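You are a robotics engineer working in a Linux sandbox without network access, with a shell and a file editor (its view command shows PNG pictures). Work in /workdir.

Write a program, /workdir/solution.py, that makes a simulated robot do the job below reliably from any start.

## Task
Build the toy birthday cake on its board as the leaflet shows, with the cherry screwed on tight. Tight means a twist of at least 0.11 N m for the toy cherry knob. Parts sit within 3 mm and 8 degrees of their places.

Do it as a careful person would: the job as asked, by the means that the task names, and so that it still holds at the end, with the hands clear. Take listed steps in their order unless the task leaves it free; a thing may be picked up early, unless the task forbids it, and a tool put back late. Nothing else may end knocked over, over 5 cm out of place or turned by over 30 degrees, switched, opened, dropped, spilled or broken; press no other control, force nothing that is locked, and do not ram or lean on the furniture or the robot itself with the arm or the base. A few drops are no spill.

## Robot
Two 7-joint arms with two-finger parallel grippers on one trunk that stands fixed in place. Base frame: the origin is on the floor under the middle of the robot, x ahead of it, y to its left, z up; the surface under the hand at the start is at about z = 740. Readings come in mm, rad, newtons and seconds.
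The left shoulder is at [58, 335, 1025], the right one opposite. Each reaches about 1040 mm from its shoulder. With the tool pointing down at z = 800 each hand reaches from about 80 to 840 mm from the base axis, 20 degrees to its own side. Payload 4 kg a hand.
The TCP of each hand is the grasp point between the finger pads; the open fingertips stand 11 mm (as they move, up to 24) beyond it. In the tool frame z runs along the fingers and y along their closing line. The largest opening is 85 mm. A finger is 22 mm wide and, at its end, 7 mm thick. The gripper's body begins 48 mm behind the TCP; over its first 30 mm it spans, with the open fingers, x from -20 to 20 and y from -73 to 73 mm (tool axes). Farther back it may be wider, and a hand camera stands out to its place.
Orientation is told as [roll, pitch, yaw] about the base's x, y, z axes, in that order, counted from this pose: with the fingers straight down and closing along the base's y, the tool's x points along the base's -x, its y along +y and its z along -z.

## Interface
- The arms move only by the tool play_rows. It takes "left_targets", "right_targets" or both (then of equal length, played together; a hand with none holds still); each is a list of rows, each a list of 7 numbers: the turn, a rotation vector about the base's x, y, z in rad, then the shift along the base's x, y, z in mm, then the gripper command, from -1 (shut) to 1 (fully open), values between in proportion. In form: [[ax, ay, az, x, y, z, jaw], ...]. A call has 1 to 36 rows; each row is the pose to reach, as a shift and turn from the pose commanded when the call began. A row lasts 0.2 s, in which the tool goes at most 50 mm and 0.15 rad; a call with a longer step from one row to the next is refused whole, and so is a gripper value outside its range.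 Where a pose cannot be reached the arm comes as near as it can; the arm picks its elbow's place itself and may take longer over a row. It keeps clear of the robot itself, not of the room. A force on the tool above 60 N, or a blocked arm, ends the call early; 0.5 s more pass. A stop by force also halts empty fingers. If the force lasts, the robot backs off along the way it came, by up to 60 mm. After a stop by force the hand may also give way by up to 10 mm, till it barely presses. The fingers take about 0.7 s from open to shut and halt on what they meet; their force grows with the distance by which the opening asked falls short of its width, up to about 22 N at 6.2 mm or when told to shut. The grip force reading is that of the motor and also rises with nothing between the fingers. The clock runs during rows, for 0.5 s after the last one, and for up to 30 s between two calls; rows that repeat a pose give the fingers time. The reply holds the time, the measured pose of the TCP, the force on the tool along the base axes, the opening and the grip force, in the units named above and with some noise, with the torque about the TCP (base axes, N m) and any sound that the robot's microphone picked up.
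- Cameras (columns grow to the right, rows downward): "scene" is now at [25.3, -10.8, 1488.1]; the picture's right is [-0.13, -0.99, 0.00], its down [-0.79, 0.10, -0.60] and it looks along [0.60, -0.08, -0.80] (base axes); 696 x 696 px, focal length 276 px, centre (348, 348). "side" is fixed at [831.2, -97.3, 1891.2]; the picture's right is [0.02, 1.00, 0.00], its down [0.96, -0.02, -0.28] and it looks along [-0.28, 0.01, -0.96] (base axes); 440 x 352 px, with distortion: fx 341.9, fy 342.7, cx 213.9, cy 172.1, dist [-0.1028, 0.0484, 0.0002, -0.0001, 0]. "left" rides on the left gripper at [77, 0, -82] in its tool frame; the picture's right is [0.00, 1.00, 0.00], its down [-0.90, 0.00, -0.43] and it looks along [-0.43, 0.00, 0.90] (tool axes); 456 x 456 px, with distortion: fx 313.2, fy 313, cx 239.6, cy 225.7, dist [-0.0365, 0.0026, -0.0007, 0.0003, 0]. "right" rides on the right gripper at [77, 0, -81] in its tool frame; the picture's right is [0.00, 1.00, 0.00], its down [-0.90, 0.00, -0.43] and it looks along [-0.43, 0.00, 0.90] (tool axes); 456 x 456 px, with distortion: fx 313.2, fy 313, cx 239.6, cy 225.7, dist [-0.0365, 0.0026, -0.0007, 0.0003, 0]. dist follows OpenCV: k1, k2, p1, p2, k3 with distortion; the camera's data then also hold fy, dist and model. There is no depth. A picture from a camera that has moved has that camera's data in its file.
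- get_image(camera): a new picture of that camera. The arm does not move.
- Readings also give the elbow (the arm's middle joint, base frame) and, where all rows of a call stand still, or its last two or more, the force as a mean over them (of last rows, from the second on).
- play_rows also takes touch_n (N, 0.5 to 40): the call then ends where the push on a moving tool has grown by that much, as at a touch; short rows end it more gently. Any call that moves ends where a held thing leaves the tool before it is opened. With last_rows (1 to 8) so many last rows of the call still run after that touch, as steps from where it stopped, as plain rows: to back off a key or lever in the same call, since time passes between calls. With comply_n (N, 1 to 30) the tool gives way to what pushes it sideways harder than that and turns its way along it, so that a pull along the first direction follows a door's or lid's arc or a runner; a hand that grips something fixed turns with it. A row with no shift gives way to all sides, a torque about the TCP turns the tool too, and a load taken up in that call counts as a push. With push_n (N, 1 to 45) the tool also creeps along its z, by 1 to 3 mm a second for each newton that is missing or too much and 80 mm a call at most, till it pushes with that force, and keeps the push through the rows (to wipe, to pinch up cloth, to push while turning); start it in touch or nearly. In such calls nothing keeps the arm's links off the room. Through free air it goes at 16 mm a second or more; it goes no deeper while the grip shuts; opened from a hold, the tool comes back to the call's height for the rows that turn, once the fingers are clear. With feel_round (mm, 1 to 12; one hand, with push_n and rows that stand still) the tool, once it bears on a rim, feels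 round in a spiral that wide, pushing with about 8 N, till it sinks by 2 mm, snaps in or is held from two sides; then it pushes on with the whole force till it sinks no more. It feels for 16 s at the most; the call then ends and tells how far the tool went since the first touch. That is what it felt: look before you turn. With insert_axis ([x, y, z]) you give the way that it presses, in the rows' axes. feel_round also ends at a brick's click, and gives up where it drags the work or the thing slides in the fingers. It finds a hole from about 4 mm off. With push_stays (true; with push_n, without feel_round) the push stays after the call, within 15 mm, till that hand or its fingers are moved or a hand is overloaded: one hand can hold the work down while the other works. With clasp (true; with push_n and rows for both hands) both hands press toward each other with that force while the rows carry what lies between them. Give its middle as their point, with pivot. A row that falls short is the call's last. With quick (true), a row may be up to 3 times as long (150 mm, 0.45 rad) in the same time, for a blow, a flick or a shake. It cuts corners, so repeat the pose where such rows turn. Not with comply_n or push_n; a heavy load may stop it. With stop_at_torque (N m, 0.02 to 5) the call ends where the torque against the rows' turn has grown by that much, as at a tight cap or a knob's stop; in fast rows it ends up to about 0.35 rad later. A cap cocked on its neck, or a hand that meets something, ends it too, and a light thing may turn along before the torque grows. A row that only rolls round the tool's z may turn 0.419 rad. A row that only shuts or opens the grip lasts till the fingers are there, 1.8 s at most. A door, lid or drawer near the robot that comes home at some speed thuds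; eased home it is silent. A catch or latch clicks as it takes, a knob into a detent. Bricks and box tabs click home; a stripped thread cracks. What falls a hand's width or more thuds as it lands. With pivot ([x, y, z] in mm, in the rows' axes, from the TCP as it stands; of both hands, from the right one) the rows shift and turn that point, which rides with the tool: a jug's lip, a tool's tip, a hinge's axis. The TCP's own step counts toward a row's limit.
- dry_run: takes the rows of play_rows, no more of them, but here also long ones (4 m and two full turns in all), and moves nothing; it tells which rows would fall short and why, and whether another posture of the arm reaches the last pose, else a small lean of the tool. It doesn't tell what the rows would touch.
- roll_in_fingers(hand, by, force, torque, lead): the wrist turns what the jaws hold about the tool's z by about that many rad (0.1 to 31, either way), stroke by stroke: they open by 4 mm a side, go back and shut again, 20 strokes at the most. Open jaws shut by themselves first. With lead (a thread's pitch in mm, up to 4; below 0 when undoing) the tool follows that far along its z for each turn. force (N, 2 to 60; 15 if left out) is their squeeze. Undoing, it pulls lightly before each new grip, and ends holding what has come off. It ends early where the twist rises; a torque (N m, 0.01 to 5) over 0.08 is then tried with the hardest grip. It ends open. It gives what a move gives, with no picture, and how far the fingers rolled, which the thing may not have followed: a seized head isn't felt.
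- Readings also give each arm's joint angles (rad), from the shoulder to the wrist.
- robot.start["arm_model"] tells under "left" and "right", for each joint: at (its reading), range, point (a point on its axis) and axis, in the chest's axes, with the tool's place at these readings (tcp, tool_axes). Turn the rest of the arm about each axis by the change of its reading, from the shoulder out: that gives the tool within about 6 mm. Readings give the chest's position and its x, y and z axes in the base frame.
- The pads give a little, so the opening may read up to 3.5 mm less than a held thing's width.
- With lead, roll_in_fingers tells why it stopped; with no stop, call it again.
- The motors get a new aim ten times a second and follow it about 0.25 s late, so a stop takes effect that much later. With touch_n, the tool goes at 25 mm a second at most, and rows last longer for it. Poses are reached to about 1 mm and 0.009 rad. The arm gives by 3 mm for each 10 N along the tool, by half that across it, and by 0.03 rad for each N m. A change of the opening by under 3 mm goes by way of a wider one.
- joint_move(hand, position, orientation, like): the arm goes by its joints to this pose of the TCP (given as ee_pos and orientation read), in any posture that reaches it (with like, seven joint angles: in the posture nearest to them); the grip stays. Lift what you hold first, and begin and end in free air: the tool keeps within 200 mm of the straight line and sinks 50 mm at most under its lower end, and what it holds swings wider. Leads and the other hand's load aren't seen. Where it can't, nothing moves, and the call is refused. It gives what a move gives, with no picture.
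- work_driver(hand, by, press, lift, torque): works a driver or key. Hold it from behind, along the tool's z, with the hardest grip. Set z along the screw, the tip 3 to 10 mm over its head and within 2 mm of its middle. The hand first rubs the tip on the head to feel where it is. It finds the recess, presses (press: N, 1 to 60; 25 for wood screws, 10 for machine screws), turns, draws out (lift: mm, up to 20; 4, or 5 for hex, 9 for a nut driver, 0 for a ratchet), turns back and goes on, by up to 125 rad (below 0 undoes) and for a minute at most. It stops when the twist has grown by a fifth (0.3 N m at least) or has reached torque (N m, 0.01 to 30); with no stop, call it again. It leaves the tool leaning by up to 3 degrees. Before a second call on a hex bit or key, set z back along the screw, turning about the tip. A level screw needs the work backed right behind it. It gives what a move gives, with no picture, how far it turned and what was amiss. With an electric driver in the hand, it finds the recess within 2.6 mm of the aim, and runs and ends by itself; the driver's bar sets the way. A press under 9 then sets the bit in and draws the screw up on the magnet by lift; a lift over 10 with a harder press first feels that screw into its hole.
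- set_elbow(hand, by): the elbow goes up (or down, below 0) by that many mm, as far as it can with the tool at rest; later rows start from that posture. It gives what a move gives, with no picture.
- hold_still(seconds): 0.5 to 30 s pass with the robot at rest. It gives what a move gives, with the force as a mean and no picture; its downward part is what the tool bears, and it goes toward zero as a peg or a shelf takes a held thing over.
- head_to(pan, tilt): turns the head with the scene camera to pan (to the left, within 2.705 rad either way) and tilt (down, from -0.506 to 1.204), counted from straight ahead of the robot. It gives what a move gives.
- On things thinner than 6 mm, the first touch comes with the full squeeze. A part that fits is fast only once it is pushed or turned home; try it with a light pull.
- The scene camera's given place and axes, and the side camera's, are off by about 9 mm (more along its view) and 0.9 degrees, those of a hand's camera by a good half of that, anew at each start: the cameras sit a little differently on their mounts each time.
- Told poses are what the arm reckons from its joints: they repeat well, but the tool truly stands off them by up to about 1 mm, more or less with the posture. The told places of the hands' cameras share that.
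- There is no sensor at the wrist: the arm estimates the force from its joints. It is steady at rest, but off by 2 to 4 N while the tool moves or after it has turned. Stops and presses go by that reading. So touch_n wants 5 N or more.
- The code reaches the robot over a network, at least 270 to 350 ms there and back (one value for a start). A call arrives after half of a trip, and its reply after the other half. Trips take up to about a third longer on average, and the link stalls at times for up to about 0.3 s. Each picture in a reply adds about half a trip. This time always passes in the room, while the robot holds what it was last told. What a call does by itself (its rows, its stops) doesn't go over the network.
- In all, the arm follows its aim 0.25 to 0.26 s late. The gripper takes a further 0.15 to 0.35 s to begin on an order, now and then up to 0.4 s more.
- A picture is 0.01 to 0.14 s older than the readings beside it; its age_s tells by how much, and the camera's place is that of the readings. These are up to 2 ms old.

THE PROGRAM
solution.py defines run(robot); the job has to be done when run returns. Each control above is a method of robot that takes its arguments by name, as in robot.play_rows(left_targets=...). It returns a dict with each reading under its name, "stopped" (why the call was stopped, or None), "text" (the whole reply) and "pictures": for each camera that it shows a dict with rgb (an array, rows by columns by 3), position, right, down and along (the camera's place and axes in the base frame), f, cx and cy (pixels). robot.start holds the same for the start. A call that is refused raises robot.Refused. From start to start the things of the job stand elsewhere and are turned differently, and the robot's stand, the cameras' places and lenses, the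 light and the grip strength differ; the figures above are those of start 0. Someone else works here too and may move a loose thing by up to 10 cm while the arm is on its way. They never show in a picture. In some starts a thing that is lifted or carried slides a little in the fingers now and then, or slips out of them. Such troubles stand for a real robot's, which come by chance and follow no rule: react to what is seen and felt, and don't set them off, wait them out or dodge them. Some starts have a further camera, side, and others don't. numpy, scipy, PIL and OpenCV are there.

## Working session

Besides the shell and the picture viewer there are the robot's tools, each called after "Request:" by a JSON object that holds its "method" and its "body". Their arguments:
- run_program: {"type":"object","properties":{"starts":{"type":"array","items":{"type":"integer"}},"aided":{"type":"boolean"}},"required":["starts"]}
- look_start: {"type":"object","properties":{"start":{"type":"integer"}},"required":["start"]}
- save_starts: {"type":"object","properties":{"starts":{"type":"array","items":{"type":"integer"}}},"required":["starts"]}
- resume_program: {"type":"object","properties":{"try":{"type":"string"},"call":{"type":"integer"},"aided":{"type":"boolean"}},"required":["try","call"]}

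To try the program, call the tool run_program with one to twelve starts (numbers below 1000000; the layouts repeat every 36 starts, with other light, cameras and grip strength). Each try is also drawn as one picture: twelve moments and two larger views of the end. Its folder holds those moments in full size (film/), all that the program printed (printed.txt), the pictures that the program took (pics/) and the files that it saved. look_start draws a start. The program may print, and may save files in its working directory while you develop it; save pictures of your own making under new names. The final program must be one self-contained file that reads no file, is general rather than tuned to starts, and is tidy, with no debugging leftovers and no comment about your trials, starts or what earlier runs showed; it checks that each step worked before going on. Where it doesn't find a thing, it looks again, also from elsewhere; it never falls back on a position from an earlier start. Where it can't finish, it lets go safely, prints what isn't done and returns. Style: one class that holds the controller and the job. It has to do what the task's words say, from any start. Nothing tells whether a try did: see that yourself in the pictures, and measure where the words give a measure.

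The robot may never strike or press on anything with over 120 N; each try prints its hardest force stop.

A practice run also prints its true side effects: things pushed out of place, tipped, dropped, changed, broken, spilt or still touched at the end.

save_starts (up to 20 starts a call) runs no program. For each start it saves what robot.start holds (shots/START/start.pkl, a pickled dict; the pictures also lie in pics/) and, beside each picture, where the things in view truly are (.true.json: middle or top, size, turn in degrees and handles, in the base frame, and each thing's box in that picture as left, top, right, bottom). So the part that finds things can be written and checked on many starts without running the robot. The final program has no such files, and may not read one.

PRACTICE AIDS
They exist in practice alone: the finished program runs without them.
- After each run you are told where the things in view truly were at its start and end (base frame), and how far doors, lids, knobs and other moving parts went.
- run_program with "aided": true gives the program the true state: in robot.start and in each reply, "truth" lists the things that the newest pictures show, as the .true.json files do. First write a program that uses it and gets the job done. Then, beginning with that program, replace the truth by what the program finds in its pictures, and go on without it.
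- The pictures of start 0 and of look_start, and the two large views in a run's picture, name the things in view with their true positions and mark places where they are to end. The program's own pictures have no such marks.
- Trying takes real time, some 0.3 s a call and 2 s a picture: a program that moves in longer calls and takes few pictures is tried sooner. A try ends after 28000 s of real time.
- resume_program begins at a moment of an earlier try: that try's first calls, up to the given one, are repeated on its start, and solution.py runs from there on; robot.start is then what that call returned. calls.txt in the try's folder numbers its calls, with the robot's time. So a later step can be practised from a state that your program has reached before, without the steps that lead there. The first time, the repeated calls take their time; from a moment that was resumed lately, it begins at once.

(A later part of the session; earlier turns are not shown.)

```bash
cd /workdir; cat src/a_geo.py
```

```text
"""Builds the toy birthday cake on its board, in the leaflet's order.

Lengths are in mm and angles in rad. A pose is a 4 x 4 matrix in the base frame. A part's own
frame has its origin at the foot of its axis (of its hole, for a slice) and its z upward.
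"""
from itertools import product
from operator import itemgetter
from types import SimpleNamespace as Record

import cv2
import numpy as np
from numpy.linalg import inv, norm
from scipy import ndimage
from scipy.optimize import linear_sum_assignment
from scipy.spatial import cKDTree
from scipy.spatial.transform import Rotation
from scipy.special import expit

DEG = np.pi / 180
UP = np.array([0.0, 0.0, 1.0])
first = itemgetter(0)


# ---------------------------------------------------------------- poses

def unit(v):
    return v / np.maximum(norm(v, axis=-1, keepdims=True), 1e-12)


def wrap(angle, period=2 * np.pi):
    return (angle + period / 2) % period - period / 2


def pose(shift=(0, 0, 0), turn=(0, 0, 0)):
    T = np.eye(4)
    T[:3, :3] = cv2.Rodrigues(np.array(turn, float))[0]
    T[:3, 3] = shift
    return T


def spin(yaw, shift=(0, 0, 0)):
    return pose(shift, (0, 0, yaw))


def nudged(T, shift=(0, 0, 0), turn=(0, 0, 0), about=None):
    """T turned about a point (its origin if none is given) and shifted, in base axes."""
    about = T[:3, 3] if about is None else about
    return pose(about + shift, turn) @ pose(-about) @ T


def raised(T, height):
    return nudged(T, height * UP)


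def apply(T, points):
    return np.asarray(points) @ T[:3, :3].T + T[:3, 3]


def turn_between(A, B):
    return Rotation.from_matrix(B[:3, :3] @ A[:3, :3].T).as_rotvec()


def yaw_of(T):
    return np.arctan2(T[1, 0] - T[0, 1], T[0, 0] + T[1, 1])


def lean_of(T):
    return np.arccos(np.clip(T[2, 2], -1, 1))


def apart(A, B):
    """The level distance between two poses."""
    return norm(A[:2, 3] - B[:2, 3])


# ---------------------------------------------------------------- shapes

def circle(radius, z, count=32, at=(0, 0)):
    a = np.arange(count) * 2 * np.pi / count
    return np.c_[at[0] + radius * np.cos(a), at[1] + radius * np.sin(a), np.full(count, z)]


def solid(rings, creases=()):
    """A convex body through a stack of rings, with points along its edges.

    The rings named in creases show as edges even inside the silhouette.
    """
    def flat(*arrays):
        return np.concatenate([a.reshape(-1, 3) for a in arrays])

    corners = np.array(rings, float)
    following = np.roll(corners, -1, 1)
    sides = unit(np.cross(following[1:] - corners[:-1], corners[1:] - following[:-1]))
    lid = np.broadcast_to(unit(np.cross(corners[0], following[0]).sum(0)), corners[:1].shape)
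    faces = np.concatenate([-lid if len(sides) else lid, sides, lid])
    crease = np.zeros(corners.shape[:2], bool)
    crease[list(creases)] = True
    first = flat(corners, corners[:-1])
    along = flat(following, corners[1:]) - first
    counts = np.maximum(1, np.round(norm(along, axis=1) / 2)).astype(int)
    edge = np.repeat(np.arange(len(first)), counts)
    share = (np.arange(len(edge)) - (np.cumsum(counts) - counts)[edge] + 0.5) / counts[edge]
    normals = flat(sides, -UP, UP)
    return Record(
        corners=flat(corners), points=first[edge] + share[:, None] * along[edge],
        steps=(along / counts[:, None])[edge], normals=normals, opaque=len(sides) > 0,
        offsets=(normals * flat(corners[:-1], corners[0, 0], corners[-1, 0])).sum(1),
        faces=np.stack([flat(faces[:-1], sides), flat(faces[1:], np.roll(sides, 1, 1))])[:, edge],
        crease=np.r_[crease.ravel(), np.zeros(sides.size // 3, bool)][edge])


def lathe(profile, creases=(), count=32, at=(0, 0)):
    return solid([circle(radius, z, count, at) for radius, z in profile], creases)


def rim(radius, z, count=24):
    """A circle on an upper face, such as the mouth of a hole."""
    return lathe([(radius, z)], [0], count)


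PEG_CIRCLE = 53.0
BOARD_TOP = 30.0
BOARD_RADIUS = 115.0
TIER, STRIPE = 36.0, 14.3
PIN = 14.0
STUD_TOP = 106.0
THREAD, PITCH = 6.8, 1.2
TIGHT = 0.11
RACK_FLOOR, RACK_TOP = 6.0, 22.0
SLOTS = [spin(k * 60 * DEG) @ pose((PEG_CIRCLE, 0, BOARD_TOP)) for k in range(6)]


def slice_shape(T):
    arc = np.linspace(-29.4, 29.4, 13) * DEG
    plan = np.r_[[[26.6, 14.4], [26.6, -14.4]], 76.3 * np.c_[np.cos(arc), np.sin(arc)]]
    rings = [apply(T, np.c_[plan - [PEG_CIRCLE, 0], np.full(len(plan), z)]) for z in (0, TIER)]
    mouths = circle(5, TIER, 24), circle(5, 0, 24)[::-1]
    return [solid(rings, [0, 1])] + [solid([apply(T, mouth)], [0]) for mouth in mouths]


def disc_shape(height):
    return [lathe([(27, 0), (28, 1), (28, height - 1.5), (26.5, height)], count=60), rim(8, height)]


def pad_shape(inner, outer, tip):
    return solid([[[-w, inner, z], [w, inner, z], [w, outer, z], [-w, outer, z]]
                  for w, z in ((11, tip - 34), (11, tip - 4.6), (9.65, tip - 1.35), (6.4, tip))])


CORE = [solid([apply(spin(30 * DEG), circle(28.9, z, 6)) for z in (0, TIER)], [1]),
        lathe([(7, TIER), (7, 92), (5, 94)], count=24),
        lathe([(4, 94), (4, 104.7), (2.7, STUD_TOP)], count=20)]
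CHERRY = [lathe([(10, 0), (13.1, 5), (14.9, 12), (13.6, 19), (9.9, 24), (6, 25)], count=40),
          lathe([(1.3, 25), (1.3, 32)], count=8)]
BERRY = [lathe([(9.3, PIN), (11, 15.2), (11.1, 21), (10.8, 25.5), (9.9, 29.2), (7.4, 36.2), (1.9, 41.9)]),
         lathe([(2.4, 0.8), (3.9, 2.2), (3.9, PIN)], count=16)]
CANDLE = [lathe([(6.5, PIN), (6.5, 56)], count=24),
          lathe([(2, 56), (4.5, 61.6), (0.5, 74.5)], count=16)]
PLATE = [lathe([(BOARD_RADIUS, 14.3), (BOARD_RADIUS, 26.5), (111, 30.3)], [2], 120),
         rim(77.55, 33, 120), rim(87.25, 33.4, 120)]
PEGS = [lathe([(3.9, BOARD_TOP), (3.9, 40.3), (2.4, 41.8)], count=16, at=slot[:2, 3])
        for slot in SLOTS]


def kind(shape, colour, grips, step, entry, rests=(), most_tilt=61):
    """What is known of a sort of part.

    step: the turn after which it is alike again (0 if round); entry: how far it slides home;
    rests: the poses in which it can lie on the table, besides upright.
    """
    corners = np.concatenate([s.corners for s in shape])
    rests = [np.eye(4)] + [raised(T, -apply(T, corners)[:, 2].min()) for T in rests]
    return Record(shape=shape, colour=colour, grips=grips, step=step * DEG, entry=entry, rests=rests,
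                  most_tilt=most_tilt * DEG, cloud=cloud_of(shape), height=corners[:, 2].max(),
                  radius=norm(corners[:, :2], axis=1).max(),
                  middle=np.array([0, 0, np.mean(shape[0].corners[[0, -1], 2])]))


def grip(width, height, cost=0.0, line=None, places=True):
    """A way to hold a part.

    line: for flat sides, a pose in the part whose x is the closing line; height: of the fingertips,
    over that pose or the part's foot; places: whether the part can be set into the cake so.
    """
    return Record(width=width, height=height, cost=cost, places=places, flat=line is not None,
                  frame=np.eye(4) if line is None else line)


def fallen(degrees):
    return pose(turn=(0, degrees * DEG, 0))


def cloud_of(shape, spacing=5.0):
    """Points spread over a shape, for telling how near the hand comes to it."""
    points = np.concatenate([s.corners for s in shape] + [s.points for s in shape] + [np.zeros((1, 3))])
    return points[np.unique(np.round(points / spacing), axis=0, return_index=True)[1]]


BOARD_CLOUD = cloud_of(PLATE + PEGS + [rim(100, BOARD_TOP), rim(BOARD_RADIUS, 5)])
SLICE = slice_shape(np.eye(4))
TURNED_OVER = pose(TIER * UP, (np.pi, 0, 0))
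SLICE_GRIPS = [grip(50, 14, 0, pose((-1.55, 0, 0))), grip(50, 21, 0.5, pose((-1.55, 0, 0))),
               grip(65, 12, 1.5, spin(120 * DEG, (-2.8, -9.35, 0)), False),
               grip(65, 12, 1.5, spin(60 * DEG, (-2.8, 9.35, 0)), False),
               grip(TIER, -12, 1, pose((0, 0, TIER / 2), (0, np.pi / 2, 0)), False)]
SLICE_RESTS = [pose(turn=(-side * 90 * DEG, 0, 0)) @ spin(-side * 30 * DEG) for side in (1, -1)]
SLICE_RESTS += [fallen(90), fallen(-90), fallen(180)]
KINDS = {
    "chocolate slice": kind(SLICE, "brown", SLICE_GRIPS, 360, 12, SLICE_RESTS),
    "pink slice": kind(SLICE, "pink", SLICE_GRIPS, 360, TIER, SLICE_RESTS),
    "core": kind(CORE, "white", [grip(14, 62)], 60, TIER, [fallen(90)]),
    "sponge disc": kind(disc_shape(14), "yellow", [grip(56, 3), grip(56, 6, 0.5)], 0, 70),
    "jam disc": kind(disc_shape(9), "red", [grip(56, 1.5)], 0, 56),
    "cream disc": kind(disc_shape(9), "white", [grip(56, 1.5)], 0, 47),
    "icing disc": kind(disc_shape(12), "pink", [grip(56, 2)], 0, 24),
    "cherry": kind(CHERRY, "red", [grip(30, 3)], 0, 8, [fallen(110)], most_tilt=1),
    "berry": kind(BERRY, "red", [grip(22, 16)], 0, PIN, [fallen(100)]),
    "candle": kind(CANDLE, "blue", [grip(13, 32), grip(13, 42, 0.5)], 0, PIN, [fallen(90)]),
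}


# ---------------------------------------------------------------- the arms and hands

SIDE = {"left": 1, "right": -1}
DOWNWARD = np.diag([-1.0, 1.0, -1.0, 1.0])
UPPER_ARM, FOREARM, WRIST_TO_TCP = 420.8, 314.3, 309.5
REACH = 727.0
WORK_X, WORK_Y = (240, 1000), 700
FULL_GAP = 85.2
ROUND_PART, LET_GO, SQUEEZE = 14.0, 9.0, 13.0
# Offsets across and along the closing line at which a part that snags is tried in turn.
FEELING = [(0, 0), (1.3, 0), (-1.3, 0), (0, 1.3), (0, -1.3), (2.8, 0), (-2.8, 0), (4.4, 0), (-4.4, 0)]
MOUNT = pose((77, 0, -81.8), (0, -0.4447, 0)) @ spin(90 * DEG)


def tool_pose(position, yaw, tilt=0.0):
    """The tool pointing down, then leant about its closing line (above 0: the camera sinks)."""
    return spin(yaw, position) @ pose(turn=(0, -tilt, 0)) @ DOWNWARD


PARKED = {hand: tool_pose((330, 450 * side, 1050), np.pi) for hand, side in SIDE.items()}
# The views of the left half of the table: x and y looked at, the tool's yaw and tilt, the distance.
SCAN = [(730, 300, 70, 5, 400), (480, 100, 130, -15, 400), (750, 170, 180, -25, 410),
        (740, 430, 200, -25, 410), (480, 380, 200, -10, 410)]


def viewpoint(target, distance, yaw, tilt):
    """The tool pose at which its camera looks at the target from that far."""
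    T = tool_pose((0, 0, 0), yaw, tilt)
    return nudged(T, target - apply(T @ MOUNT, (0, 0, distance)))


def wrist_of(hand, T):
    """From the shoulder to the wrist."""
    return T[:3, 3] - WRIST_TO_TCP * T[:3, 2] - (60, 330 * SIDE[hand], 1025)


def bearing(hand, point):
    return np.arctan2(point[1] - 330 * SIDE[hand], point[0] - 60)


def posture(hand, T):
    """The joint angles, nearly, that give this tool pose with the elbow straight up."""
    wrist = wrist_of(hand, T)
    length, swing = norm(wrist), np.arctan2(wrist[1], wrist[0])
    bend = (length ** 2 - UPPER_ARM ** 2 - FOREARM ** 2) / (2 * UPPER_ARM * FOREARM)
    elbow = np.arccos(np.clip(bend, -1, 1))
    lift = np.arccos(wrist[2] / length) - np.arctan2(FOREARM * np.sin(elbow),
                                                     UPPER_ARM + FOREARM * np.cos(elbow))
    M = pose(turn=(0, -lift - elbow, 0)) @ spin(-swing) @ T
    side = SIDE[hand]
    return np.array([-side * swing, lift, 0, elbow, side * np.arctan2(M[1, 2], M[0, 2]),
                     lean_of(M), side * np.arctan2(-M[2, 1], M[2, 0])])


def strain(hand, T):
    """0 for an easy pose, rising toward the arm's limits, and infinite beyond them."""
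    q = posture(hand, T)
    used = np.array([(norm(wrist_of(hand, T)) - REACH) / 40, (q[3] - 2.4) / 0.2,
                     (abs(q[4]) - 1.5) / 0.5, (0.25 - q[5]) / 0.25, (q[5] - 1.95) / 0.2,
                     (abs(q[6]) - 2.9) / 0.3]) + 1
    return np.inf if used.max() > 1 else float((np.maximum(used, 0) ** 2).sum())


def within_reach(hand, T):
    """T, drawn level toward the shoulder as far as the arm's length asks."""
    wrist = wrist_of(hand, T)
    excess = norm(wrist[:2]) - np.sqrt(max(REACH ** 2 - wrist[2] ** 2, 0)) + 0.01
    return nudged(T, -max(excess, 0) * unit(wrist * (1, 1, 0)))


def fingertip(gap):
    """How far the fingertips stand beyond the TCP at this opening."""
    return np.interp(gap, (0, 21, 42, 53, 64, 75, FULL_GAP), (24.4, 24.4, 22.5, 20.7, 18.3, 15.1, 11.35))


def pads(gap):
    half, tip = gap / 2 + 0.2, fingertip(gap)
    return [pad_shape(half, half + 6.65, tip), pad_shape(-half - 6.65, -half, tip)]


def hand_boxes(gap):
    """Boxes round the hand's y > 0 half, from the pad back to the wrist and the cameras."""
    y, tip = gap / 2, fingertip(gap)
    return np.array([
        [(-11, y, tip - 38), (11, y + 7, tip)],
        [(-8, y + 6, tip - 32), (8, y + 16, tip - 5)],
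        [(-20, y + 1, tip - 42), (20, y + 24, tip - 29)],
        [(-20, min(y, 25), tip - 62), (20, min(y + 45, 75), tip - 40)],
        [(-20, 0, -100), (20, 75, -48)],
        [(-45, 0, -330), (45, 45, -78)],
        [(20, 0, -125), (100, 24, -66)],
        [(20, 0, -210), (85, 50, -135)]], float)


def finger_shapes(gap):
    """The corners of what a hand camera sees of its own hand."""
    boxes = hand_boxes(gap)[:5]
    boxes[2:, :, 0] *= np.array([0.7, 0.85, 1])[:, None]
    boxes[4, 1, 2] -= 7
    return [Record(corners=np.array(list(product(*box.T))) * (1, side, 1))
            for box in boxes for side in (1, -1)]


def hand_clearance(T, gap, points):
    """The least distance from the hand to the points; below 0 where one is inside it."""
    local = apply(inv(T), points)
    local[:, 1] = abs(local[:, 1])
    local = local[(local[:, 0] > -70) & (local[:, 0] < 125) & (local[:, 1] < 100) & (local[:, 2] < 50)]
    if not len(local):
        return 25.0
    boxes = hand_boxes(gap)
    beyond = np.maximum(boxes[:, None, 0] - local, local - boxes[:, None, 1])
    return min(25.0, (norm(np.maximum(beyond, 0), axis=2) + np.minimum(beyond.max(2), 0)).min())


def hand_bottom(T, gap):
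    """The height of the hand's lowest point behind the fingers."""
    corners = [c for low, high in hand_boxes(gap)[2:] for c in product(*zip(low, high))]
    return apply(T, np.r_[corners, np.multiply(corners, (1, -1, 1))])[:, 2].min()
```

```bash
cd /workdir; cat src/c_plan.py
```

```text
# ---------------------------------------------------------------- the room

def clutter_of(views, table, known, candles):
    """Points on whatever else stands on the table, and the spots where the table is bare.

    Such things are taken to rise from their near edge as steeply as the leaflet does.
    """
    xs, ys = np.arange(350, 1100, 10), np.arange(-750, 751, 10)
    cells = np.stack(np.meshgrid(xs, ys, [table], indexing="ij"), -1)[:, :, 0]
    bare, covered = np.zeros((2, len(xs), len(ys)), bool)
    for view in views:
        pixels = project(view, cells)
        other = ~view.colours["table"]
        bare |= in_sight(view, pixels) & ~read(grown(other, 3), pixels)
        covered |= in_sight(view, pixels) & read(other & ~grown(covered_by(view, known), 6), pixels)
    covered = ndimage.binary_opening(covered & ~bare, np.ones((3, 3)))
    run = np.zeros(covered.shape)
    for k in range(1, len(xs)):
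        run[k] = (run[k - 1] + 10) * (covered[k] | ((run[k - 1] > 60) & ~bare[k]))
    heights = np.minimum(260, 1.75 * run)
    for T in candles:
        rack = norm(cells[..., :2] - T[:2, 3], axis=2) < 75
        heights[rack] = RACK_TOP * (heights[rack] > 0)
    lowest = ndimage.minimum_filter(heights, 3)
    points = [cells[(heights >= z) & (lowest < z + 10)] + z * UP for z in range(10, 261, 10)]
    return np.concatenate(points), cells[bare]


def near(points, spot, reach):
    return points[(abs(points[:, :2] - spot[:2]) < reach).all(1)]


# ---------------------------------------------------------------- paths and grasps

def glide(hand, A, B, step, turn=0.13):
    """Poses from A to B in steps of at most so much, turning the way that the wrist allows."""
    leans = [unit(np.cross(T[:3, 2], UP)) * lean_of(T @ DOWNWARD) for T in (A, B)]
    yaws = [yaw_of(pose(turn=-lean) @ T @ DOWNWARD) for lean, T in zip(leans, (A, B))]
    joints = posture(hand, B) - posture(hand, A)
    swing = -SIDE[hand] * (joints[0] + joints[6] + joints[4] * np.cos(posture(hand, B)[5]))
    swing += wrap(yaws[1] - yaws[0] - swing)
    shift, lean = (B - A)[:3, 3], leans[1] - leans[0]
    count = int(max(norm(shift) / step, np.hypot(swing, 1.3 * norm(lean)) / turn)) + 1
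    return [pose(A[:3, 3] + s * shift, leans[0] + s * lean) @ spin(yaws[0] + s * swing) @ DOWNWARD
            for s in np.arange(1, count + 1) / count]


def steps_between(A, B):
    """Poses after A and up to B, no farther apart than a row allows."""
    shift, turn = (B - A)[:3, 3], turn_between(A, B)
    count = int(max(norm(shift) / 42, norm(turn) / 0.145)) + 1
    return [nudged(A, shift * k / count, turn * k / count) for k in range(1, count + 1)]


def approach_of(T):
    """The way out of a grasp: upward, but within the plane of the pads."""
    return unit(UP - T[2, 1] * T[:3, 1])


def effort(hand, T, gap, lift, obstacles):
    """What speaks against working at a tool pose: the arm's strain, its lean and want of room."""
    cost = strain(hand, T)
    if cost < np.inf:
        cost = (cost + strain(hand, raised(T, lift))) / 2 + (lean_of(T @ DOWNWARD) / (35 * DEG)) ** 2
    if cost < np.inf:
        floor = min(hand_bottom(T, gap), pad_bottom(T, gap)) - 1
        room = hand_clearance(T, gap, obstacles[obstacles[:, 2] > floor])
        cost += (max(9 - room, 0) / 4) ** 2 + 30 * (room < 0)
    return cost


def pad_bottom(T, gap):
    corners = [(x, y, fingertip(gap) - 4.6) for x in (-6.4, 6.4) for y in (-gap / 2 - 7, gap / 2 + 7)]
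    return apply(T, corners)[:, 2].min() - 4.6


def grasps(kind, T, table, obstacles, placing):
    """The ways in which either hand can hold a part that has this pose, each with its cost."""
    obstacles, ways = near(obstacles, T[:3, 3], 230), []
    for (number, grip), tilt in product(enumerate(kind.grips), np.arange(-150, 151, 7.5) * DEG):
        if placing and not (grip.places and abs(tilt) < kind.most_tilt):
            continue
        middle = (0, 0, grip.height + 6.4 * (abs(np.cos(tilt)) + abs(np.sin(tilt))) + 4.6)
        gap = grip.width + (LET_GO if placing else ROUND_PART)
        for yaw in np.arange(90, 450, 180 if grip.flat else 15) * DEG:
            tool = T @ grip.frame @ tool_pose(middle, yaw, tilt) @ pose((0, 0, 11 - fingertip(grip.width)))
            if tool[2, 2] > -0.45 or abs(tool[2, 1]) > (0.55 if grip.flat else 0.2):
                continue
            tool = nudged(tool, approach_of(tool) * max(table + 1.5 - pad_bottom(tool, grip.width), 0))
            for hand in SIDE:
                cost = effort(hand, tool, gap, kind.entry + 20 if placing else 50, obstacles)
                if cost < np.inf and hand_bottom(tool, gap) > table + 4:
                    alike = round(yaw / DEG) % round(kind.step / DEG or 1)
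                    ways.append(Record(hand=hand, grip=grip, tool=tool, key=(hand, number, tilt, alike),
                                       cost=cost + grip.cost + 5 * abs(tool[2, 1]),
                                       roll=posture(hand, tool)[6]))
    return ways


def cheapest(takings, settings):
    """(cost, taking) of the best pair of grasps that hold the part in the same way."""
    by_key = {}
    for setting in settings:
        by_key.setdefault(setting.key, []).append(setting)
    return min(((a.cost + b.cost + 0.15 * abs(a.roll - b.roll), a)
                for a in takings for b in by_key.get(a.key, ())), key=first, default=(np.inf, None))


def leaflet():
    """The parts in the leaflet's order, each with its seat on the board and the part it goes onto."""
    parts = []

    def add(name, seat, host=None):
        parts.append(Record(name=name, kind=KINDS[name], seat=seat, host=host,
                            pose=None, last_seen=None, reviewed=False, misses=[], placed=False))
        return parts[-1]

    chocolate = [add("chocolate slice", slot) for slot in SLOTS[0::2]]
    pink = [add("pink slice", slot) for slot in SLOTS[1::2]]
    core, level = add("core", pose(BOARD_TOP * UP)), BOARD_TOP + TIER
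    for name in ("sponge disc", "jam disc", "cream disc", "sponge disc", "icing disc", "cherry"):
        level += add(name, pose(level * UP), core).kind.height
    for name, hosts in (("berry", chocolate), ("candle", pink)):
        for host in hosts:
            add(name, raised(host.seat, TIER - PIN), host)
    return parts
```

```bash
cd /workdir; sed -n 1,350p src/d_job.py
```

```text
# ---------------------------------------------------------------- the job

class CakeBuilder:
    """Finds the parts and sets them into the cake one by one, checking each."""

    def __init__(self, robot):
        self.robot = robot
        self.reading = robot.start
        self.aim = {hand: self.tool(hand) for hand in SIDE}
        self.opening = dict.fromkeys(SIDE, FULL_GAP)
        self.table = 740.0
        self.fix, self.tint = {}, {}
        self.board = self.hold = self.working = None
        self.clutter = self.bare = np.zeros((0, 3))
        self.parts = leaflet()

    def run(self):
        try:
            self.survey()
            while self.next_part():
                self.install(self.next_part())
        except (RuntimeError, self.robot.Refused) as trouble:
            print("Stopped:", trouble)
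        self.withdraw()
        missing = ", ".join(part.name for part in self.parts if not part.placed)
        print("Not done: " + missing if missing else "The cake is built and the cherry is tight.")

    def withdraw(self):
        """Sets down whatever is held and takes the hands clear."""
        try:
            if self.hold:
                self.put_aside()
            self.change_hands(None)
        except (RuntimeError, self.robot.Refused) as trouble:
            print("Could not take the hands clear:", trouble)

    # ------------------------------------------------------------ moving

    def tool(self, hand):
        turn = Rotation.from_euler("xyz", self.reading[hand + "_orientation"]).as_rotvec()
        return pose(self.reading[hand + "_ee_pos"], turn) @ DOWNWARD

    def gap(self, hand):
        return self.reading[hand + "_finger_gap"]

    def play(self, hand, path, touching=False, **options):
        """Leads the tool through these poses. False if it was stopped or fell short."""
        jaw = float(np.clip(2 * self.opening[hand] / FULL_GAP - 1, -1, 1))
        path = [T for A, B in zip([self.aim[hand]] + path, path) for T in steps_between(A, B)]
        while path:
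            start, rows = self.aim[hand], []
            while path and len(rows) < 36 and (not rows or norm(rows[-1][:3]) < 2.6):
                aim, path = path[0], path[1:]
                rows.append(np.r_[turn_between(start, aim), (aim - start)[:3, 3], jaw].tolist())
            self.reading = self.robot.play_rows(**{hand + "_targets": rows}, **options)
            self.aim[hand], tool = aim, self.tool(hand)
            dbg_move(self, hand, len(rows), options)  # dbg
            if self.reading["stopped"] or "out of reach" in self.reading["text"]:
                self.aim[hand] = tool
                return False
        if not touching:
            # Rows count from the pose last commanded, which the readings tell only with some scatter.
            off = (tool - aim)[:3, 3]
            trust = 0.35 if norm(off) < 1.4 else 0.9
            self.aim[hand] = nudged(aim, trust * off, trust * turn_between(aim, tool))
        return True

    def move(self, hand, T, step=15, **options):
        return self.play(hand, glide(hand, self.aim[hand], T, step), **options)

    def set_jaws(self, hand, opening):
        self.opening[hand] = opening
        self.play(hand, [self.aim[hand]] * 2, touching=True)

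    def swing(self, hand, T):
        """Moves by the joints, into the posture with the elbow up."""
        angles = Rotation.from_matrix((T @ DOWNWARD)[:3, :3]).as_euler("xyz")
        self.reading = self.robot.joint_move(hand=hand, position=T[:3, 3].tolist(),
                                             orientation=angles.tolist(), like=posture(hand, T).tolist())
        self.aim[hand] = self.tool(hand)
        log("  swing", hand, T[:3, 3], (self.tool(hand) - T)[:3, 3], self.reading["stopped"])  # dbg

    def aloft(self, hand, T, height):
        """T, raised to at least that height over the table."""
        return within_reach(hand, raised(T, max(self.table + height - T[2, 3], 0)))

    def room_at(self, T, gap, obstacles):
        """How far the hand, and what it holds, stay from the obstacles."""
        obstacles = near(obstacles, T[:3, 3], 250)
        room = hand_clearance(T, gap, obstacles)
        if self.hold:
            load = apply(T @ self.hold.pose, self.hold.part.kind.cloud)
            low, high = load.min(0), load.max(0)
            below = near(obstacles, (low + high) / 2, (high - low)[:2] / 2 + 20)
            room = min(room, low[2] - below[:, 2].max(initial=self.table + 70) - 5)
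        return room

    def route(self, hand, T):
        """A level path, high enough to clear everything, from over the tool to over T."""
        A, obstacles, routes = self.aim[hand], self.obstacles(), []
        lowest = max(min(A[2, 3], T[2, 3]) - self.table, 100 if self.hold else 150)
        for height in np.arange(lowest, max(lowest + 1, 340), 20):
            start, end = self.aloft(hand, A, height), self.aloft(hand, T, height)
            straight = [start] + glide(hand, start, end, 30)
            for bow in (0, min(apart(A, T) / 4, 90)):
                path = [within_reach(hand, nudged(P, (-bow * np.sin(np.pi * k / (len(straight) - 1)), 0, 0)))
                        for k, P in enumerate(straight)]
                routes.append((min(self.room_at(P, self.gap(hand), obstacles) for P in path), path))
                if routes[-1][0] > 20:
                    return path
        return max(routes, key=first)[1]

    def travel(self, hand, T, opening=None):
        """Goes up, across and down to T. The jaws take the opening at the top of the way."""
        self.change_hands(hand)
        if self.hold and apart(T, self.aim[hand]) < 20 and norm(turn_between(T, self.aim[hand])) < 0.2:
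            self.play(hand, glide(hand, self.aim[hand], T, 10) + [T])
            return
        path = self.route(hand, T)
        arrived = self.play(hand, glide(hand, self.aim[hand], path[0], 25) + path)
        astray = wrap(self.reading[hand + "_joint angles"] - posture(hand, path[-1]))
        if self.hold and not self.still_held():
            return
        if not arrived or abs(astray).max() > 0.8:
            log("  astray", arrived, astray.round(2).tolist())  # dbg
            self.move(hand, self.aloft(hand, self.aim[hand], 280), 25)
            self.swing(hand, self.aloft(hand, T, 280))
        self.opening[hand] = opening or self.opening[hand]
        self.play(hand, glide(hand, self.aim[hand], T, 20) + [T] * (3 if opening else 1))

    def change_hands(self, hand):
        """Lets this hand be the only one over the table."""
        if self.working not in (None, hand):
            self.travel(self.working, PARKED[self.working])
        self.working = hand

    # ------------------------------------------------------------ looking

    def picture(self, hand):
        return dbg_view(self, hand)  # dbg
        return view_of(self.robot.get_image(camera=hand)["pictures"][hand], self.gap(hand))

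    def look(self, hand):
        view = paint(mount(self.picture(hand), self.fix[hand]), self.tint[hand])
        if self.hold:
            view.hand |= grown(silhouette(view, self.hold.part.kind.shape, view.tool @ self.hold.pose), 3)
        return view

    def look_from(self, hand, T):
        self.travel(hand, within_reach(hand, T), None if self.hold else FULL_GAP)
        return self.look(hand) if hand in self.tint else self.picture(hand)

    def known(self, *but):
        """(shape, pose) of the board and of the parts whose places are known."""
        things = [(PLATE[:1], self.board)]
        if self.hold:
            self.hold.part.pose = self.tool(self.hold.hand) @ self.hold.pose
        return things + [(part.kind.shape, part.pose) for part in self.parts
                         if part.pose is not None and not any(part is other for other in but)]

    def obstacles(self, but=None):
        but = self.hold.part if self.hold else but
        clouds = [apply(part.pose, part.kind.cloud) for part in self.parts
                  if part.pose is not None and part is not but]
        return np.concatenate(clouds + [self.clutter, apply(self.board, BOARD_CLOUD)])

    def spot_board(self, pan):
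        """The board's place, roughly, from the head: a wooden round with a bluish ring."""
        self.reading = self.robot.head_to(pan=pan, tilt=0.9)
        view = view_of(self.robot.get_image(camera="scene")["pictures"]["scene"])
        warmth = np.log((view.rgb[..., 0] + 8) / (view.rgb[..., 2] + 8))
        spots = lattice((280, 450, 0), 4) + (620, 0, self.table + BOARD_TOP)
        inner, ring, outer, beyond = (read(warmth, project(view, spots[:, None] + circle(radius, 0, 24)))
                                      for radius in (62, 82.5, 102, 135))
        fits = np.clip(np.minimum(inner, outer) - ring, -0.3, 0.3) + np.clip(outer - beyond, -0.3, 0.3)
        return spin(30 * DEG, spots[fits.sum(1).argmax()] - BOARD_TOP * UP)

    def settle_camera(self, hand):
        """Learns from the board how a hand's camera sits and how it renders colours."""
        for pan in (0.3, -0.3, None):
            top, away = apply(self.board, BOARD_TOP * UP), bearing(hand, self.board[:3, 3])
            views = [self.look_from(hand, viewpoint(top, distance, away + yaw * DEG, tilt * DEG))
                     for distance, yaw, tilt in ((270, -60, 15), (330, 180, -25), (270, 60, 15))]
            found = calibrate([views[1], views[0], views[2]], self.board)
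            log("calibrated", hand, found.support, found.board[:3, 3], yaw_of(found.board) / DEG, found.fix[:3, 3])  # dbg
            if found.support > 0.45:
                self.fix[hand], self.board, self.table = found.fix, found.board, found.board[2, 3]
                self.tint[hand] = table_tint(views, self.board)
                return [paint(view, self.tint[hand]) for view in views]
            if pan is not None:
                self.change_hands(None)
                self.board = self.spot_board(pan)
        raise RuntimeError("the board was not found")

    def scan(self, hand, shift=0):
        """Views of a hand's half of the table."""
        for x, y, yaw, tilt, distance in SCAN:
            target = np.array([x, SIDE[hand] * (y + shift) + 0.6 * self.board[1, 3], self.table])
            yield self.look_from(hand, viewpoint(target, distance, SIDE[hand] * yaw * DEG, tilt * DEG))

    def survey(self):
        for hand in SIDE:
            self.swing(hand, PARKED[hand])
        self.board = self.spot_board(0)
        views = []
        for hand in SIDE:
            views += self.settle_camera(hand)
            views += self.scan(hand)
        self.recognise(views, lying=False)
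        self.clutter, self.bare = clutter_of(
            views, self.table, self.known(), [T for shape, T in self.known() if shape is CANDLE])
        dbg_state(self)  # dbg

    def recognise(self, views, lying=True):
        """Looks in these views for all the parts whose places are not known."""
        lost = [part for part in self.parts if part.pose is None]
        for part, found in zip(lost, find_parts(views, [part.name for part in lost],
                                                self.table, self.known(), lying)):
            part.pose = found and found.pose
            log("  found", part.name, *([round(found.belief, 2), len(found.views), part.pose[:3, 3], round(lean_of(part.pose) / DEG)] if found else ["NONE"]))  # dbg

    def lose(self, part):
        log("  LOST", part.name, part.pose[:3, 3])  # dbg
        part.last_seen, part.pose, part.placed = part.pose[:3, 3], None, False

    def overlook(self, spot, distance, turns):
        """Views of a spot from above, one from each side given in turns."""
        hand, views = "left" if spot[1] > 0 else "right", []
        if self.working and (self.hold or SIDE[self.working] * spot[1] > -100):
            hand = self.working
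        for turn in turns:
            ways = [viewpoint(spot, distance, bearing(hand, spot) + np.pi + turn, tilt * DEG)
                    for tilt in (0, -10, -25, -40)]
            views.append(self.look_from(hand, min(ways, key=lambda T: max(apart(T, within_reach(hand, T)), 40))))
        return views

    def missed_in(self, views, but=None):
        """Gives up for lost the loose parts in whose places these views show the bare table."""
        missed = []
        for part in self.parts:
            if part.pose is not None and not part.placed and part is not but:
                found = sighting(views, part.kind, part.pose, FIXED, self.known(part), (2,))
                if found.seen > 0.7 and found.empty > 0.6:
                    self.lose(part)
                    missed.append(part)
        return missed

    def review(self, spot, part):
        """Looks afresh at what lies round a spot. Gives (how sure, pose or None) for one lost part."""
        spot = np.r_[spot[:2], self.table + 55]
        views = self.overlook(spot, 320, (-1.5, 0, 1.5))
        self.missed_in(views)
        kind, ranked = part.kind, [(DOUBTFUL, None)]
        if part is self.next_part():
            home = self.home_sighting(views, part)
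            ranked.append((1.3 * home.likeness, home.pose))
        if max(ranked, key=first)[0] < CERTAIN:
            self.recognise(views)
        if part.pose is not None:
            ranked.append((1.1 * sighting(views, kind, part.pose, FIXED, self.known(part), (2,)).likeness, part.pose))
        if max(ranked, key=first)[0] < CERTAIN:
            found = find_tumbled(views, kind, spot, self.table, self.known(part) + [(PLATE + PEGS, self.board)])
            ranked += [(found.likeness, found.pose)] if found and found.likeness > 0.45 else []
        (sureness, T), part.pose = max(ranked, key=first), None
        if T is not None and kind.shape is SLICE and upside_down(views, kind, T):
            T = T @ TURNED_OVER
        log("  NOTE review", views[0].name, *["%.2f %s lean %d |" % (f, T[:3, 3].round(1), lean_of(T) / DEG) for f, T in ranked[1:]], T is not None and int(lean_of(T) / DEG))  # dbg
        [dbg_draw(view, "review", part, T, (kind.shape, T)) for view in views if T is not None]  # dbg
        dbg_guard()  # dbg
        return sureness, T

    def leads(self, part, shift):
        """The spots at which a lost part may be: where it was, what a scan shows, and the board."""
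        if part.last_seen is not None:
            yield part.last_seen
        for hand in sorted(SIDE, key=lambda hand: hand != self.working):
            self.recognise(list(self.scan(hand, shift)))
            if part.pose is not None:
                spot, part.pose = part.pose[:3, 3], None
                yield spot
        yield self.board[:3, 3]

    def search(self, part):
        best = (0, None)
        for shift in (-70, 70):
            for spot in self.leads(part, shift):
                best = max(best, self.review(spot, part), key=first)
                if best[0] > CERTAIN - 0.1:
                    break
            if best[0] > SURE:
                break
        part.pose, part.reviewed = best[1], True
        if part.pose is None:
            raise RuntimeError(f"a {part.name} was not found")

    def confirm(self, part, view):
        """Checks the loose parts in a view. True if this one, and all round it, are where they were."""
        missed = self.missed_in([view], part)
        if missed:
            missed[0].pose = self.review(missed[0].last_seen, missed[0])[1]
            return False
        others = self.known(part)
        found = max((sighting([view], part.kind, T, resting_doubt(part.kind, T), others, (5, 4, 3, 2, 2))
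                     for T in (part.pose, slid(view, part.kind.shape, part.pose, 10, others)[1])),
                    key=lambda found: found.support)
        log("  confirm", view.name, "sup %.2f bel %.2f seen %.2f" % (found.support, found.belief, found.seen), (found.pose - part.pose)[:3, 3])  # dbg
        dbg_draw(view, "confirm", part, part.pose, (part.kind.shape, found.pose))  # dbg
        if found.support * (1 - found.empty) < (DOUBTFUL if part.reviewed else SURE):
            self.lose(part)
            return False
        part.pose, part.reviewed = found.pose, False
        return True

    def cake(self):
        """The pegs and the slices on the board as one shape, and the things that may hide it."""
        slices = [part for part in self.parts if part.placed and part.kind.shape is SLICE]
        return sum((slice_shape(part.seat) for part in slices), PEGS), self.known(*slices)[1:]

    def board_in(self, view):
        """The board's pose as a view shows it, or None if it has been moved away."""
        marks, others = self.cake()
        same, shifted = (fit([view], PLATE + marks, T, doubts(0.5, 0.5, 0.15, 0, 0, 0.1), others, (3, 3, 2, 2))
                         for T in (self.board, slid(view, PLATE + marks, self.board, 12, others)[1]))
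        log("  board", view.name, *["sup %.2f seen %.2f %s" % (f.support, f.seen, (f.pose - self.board)[:3, 3].round(1)) for f in (same, shifted)])  # dbg
        found = shifted if shifted.support > same.support + 0.1 else same
        if found.support < DOUBTFUL or apart(found.pose, self.board) > 3:
            return None
        self.board = nudged(self.board, 0.3 * (found.pose - self.board)[:3, 3])
        return found.pose

    def refind_board(self):
        """Finds the board anew, with all that is built on it."""
        views, marks = self.overlook(self.board[:3, 3], 360, (-1, 1)), self.cake()[0]
        loose = doubts(3, 3, 0.1, 0, 0, 2)
        T = fit(views, PLATE, slid(views[0], PLATE[:1], self.board, 130)[1], doubts(3, 3, 0.1, 0, 0, 0)).pose
        same, moved = (fit(views, PLATE + marks, guess, loose) for guess in (self.board, turned_to(views, T, marks)))
        found = moved if moved.support > same.support + 0.02 else same
        log("  NOTE board", *["%.2f %s %.1f" % (f.support, f.pose[:3, 3].round(1), yaw_of(f.pose) / DEG) for f in (same, moved)])  # dbg
        if found.support > DOUBTFUL:
            for part in self.parts:
                if part.placed:
                    part.pose = found.pose @ inv(self.board) @ part.pose
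            self.board = found.pose

    # ------------------------------------------------------------ taking a part

    def next_part(self):
        return next((part for part in self.parts if not part.placed), None)
```

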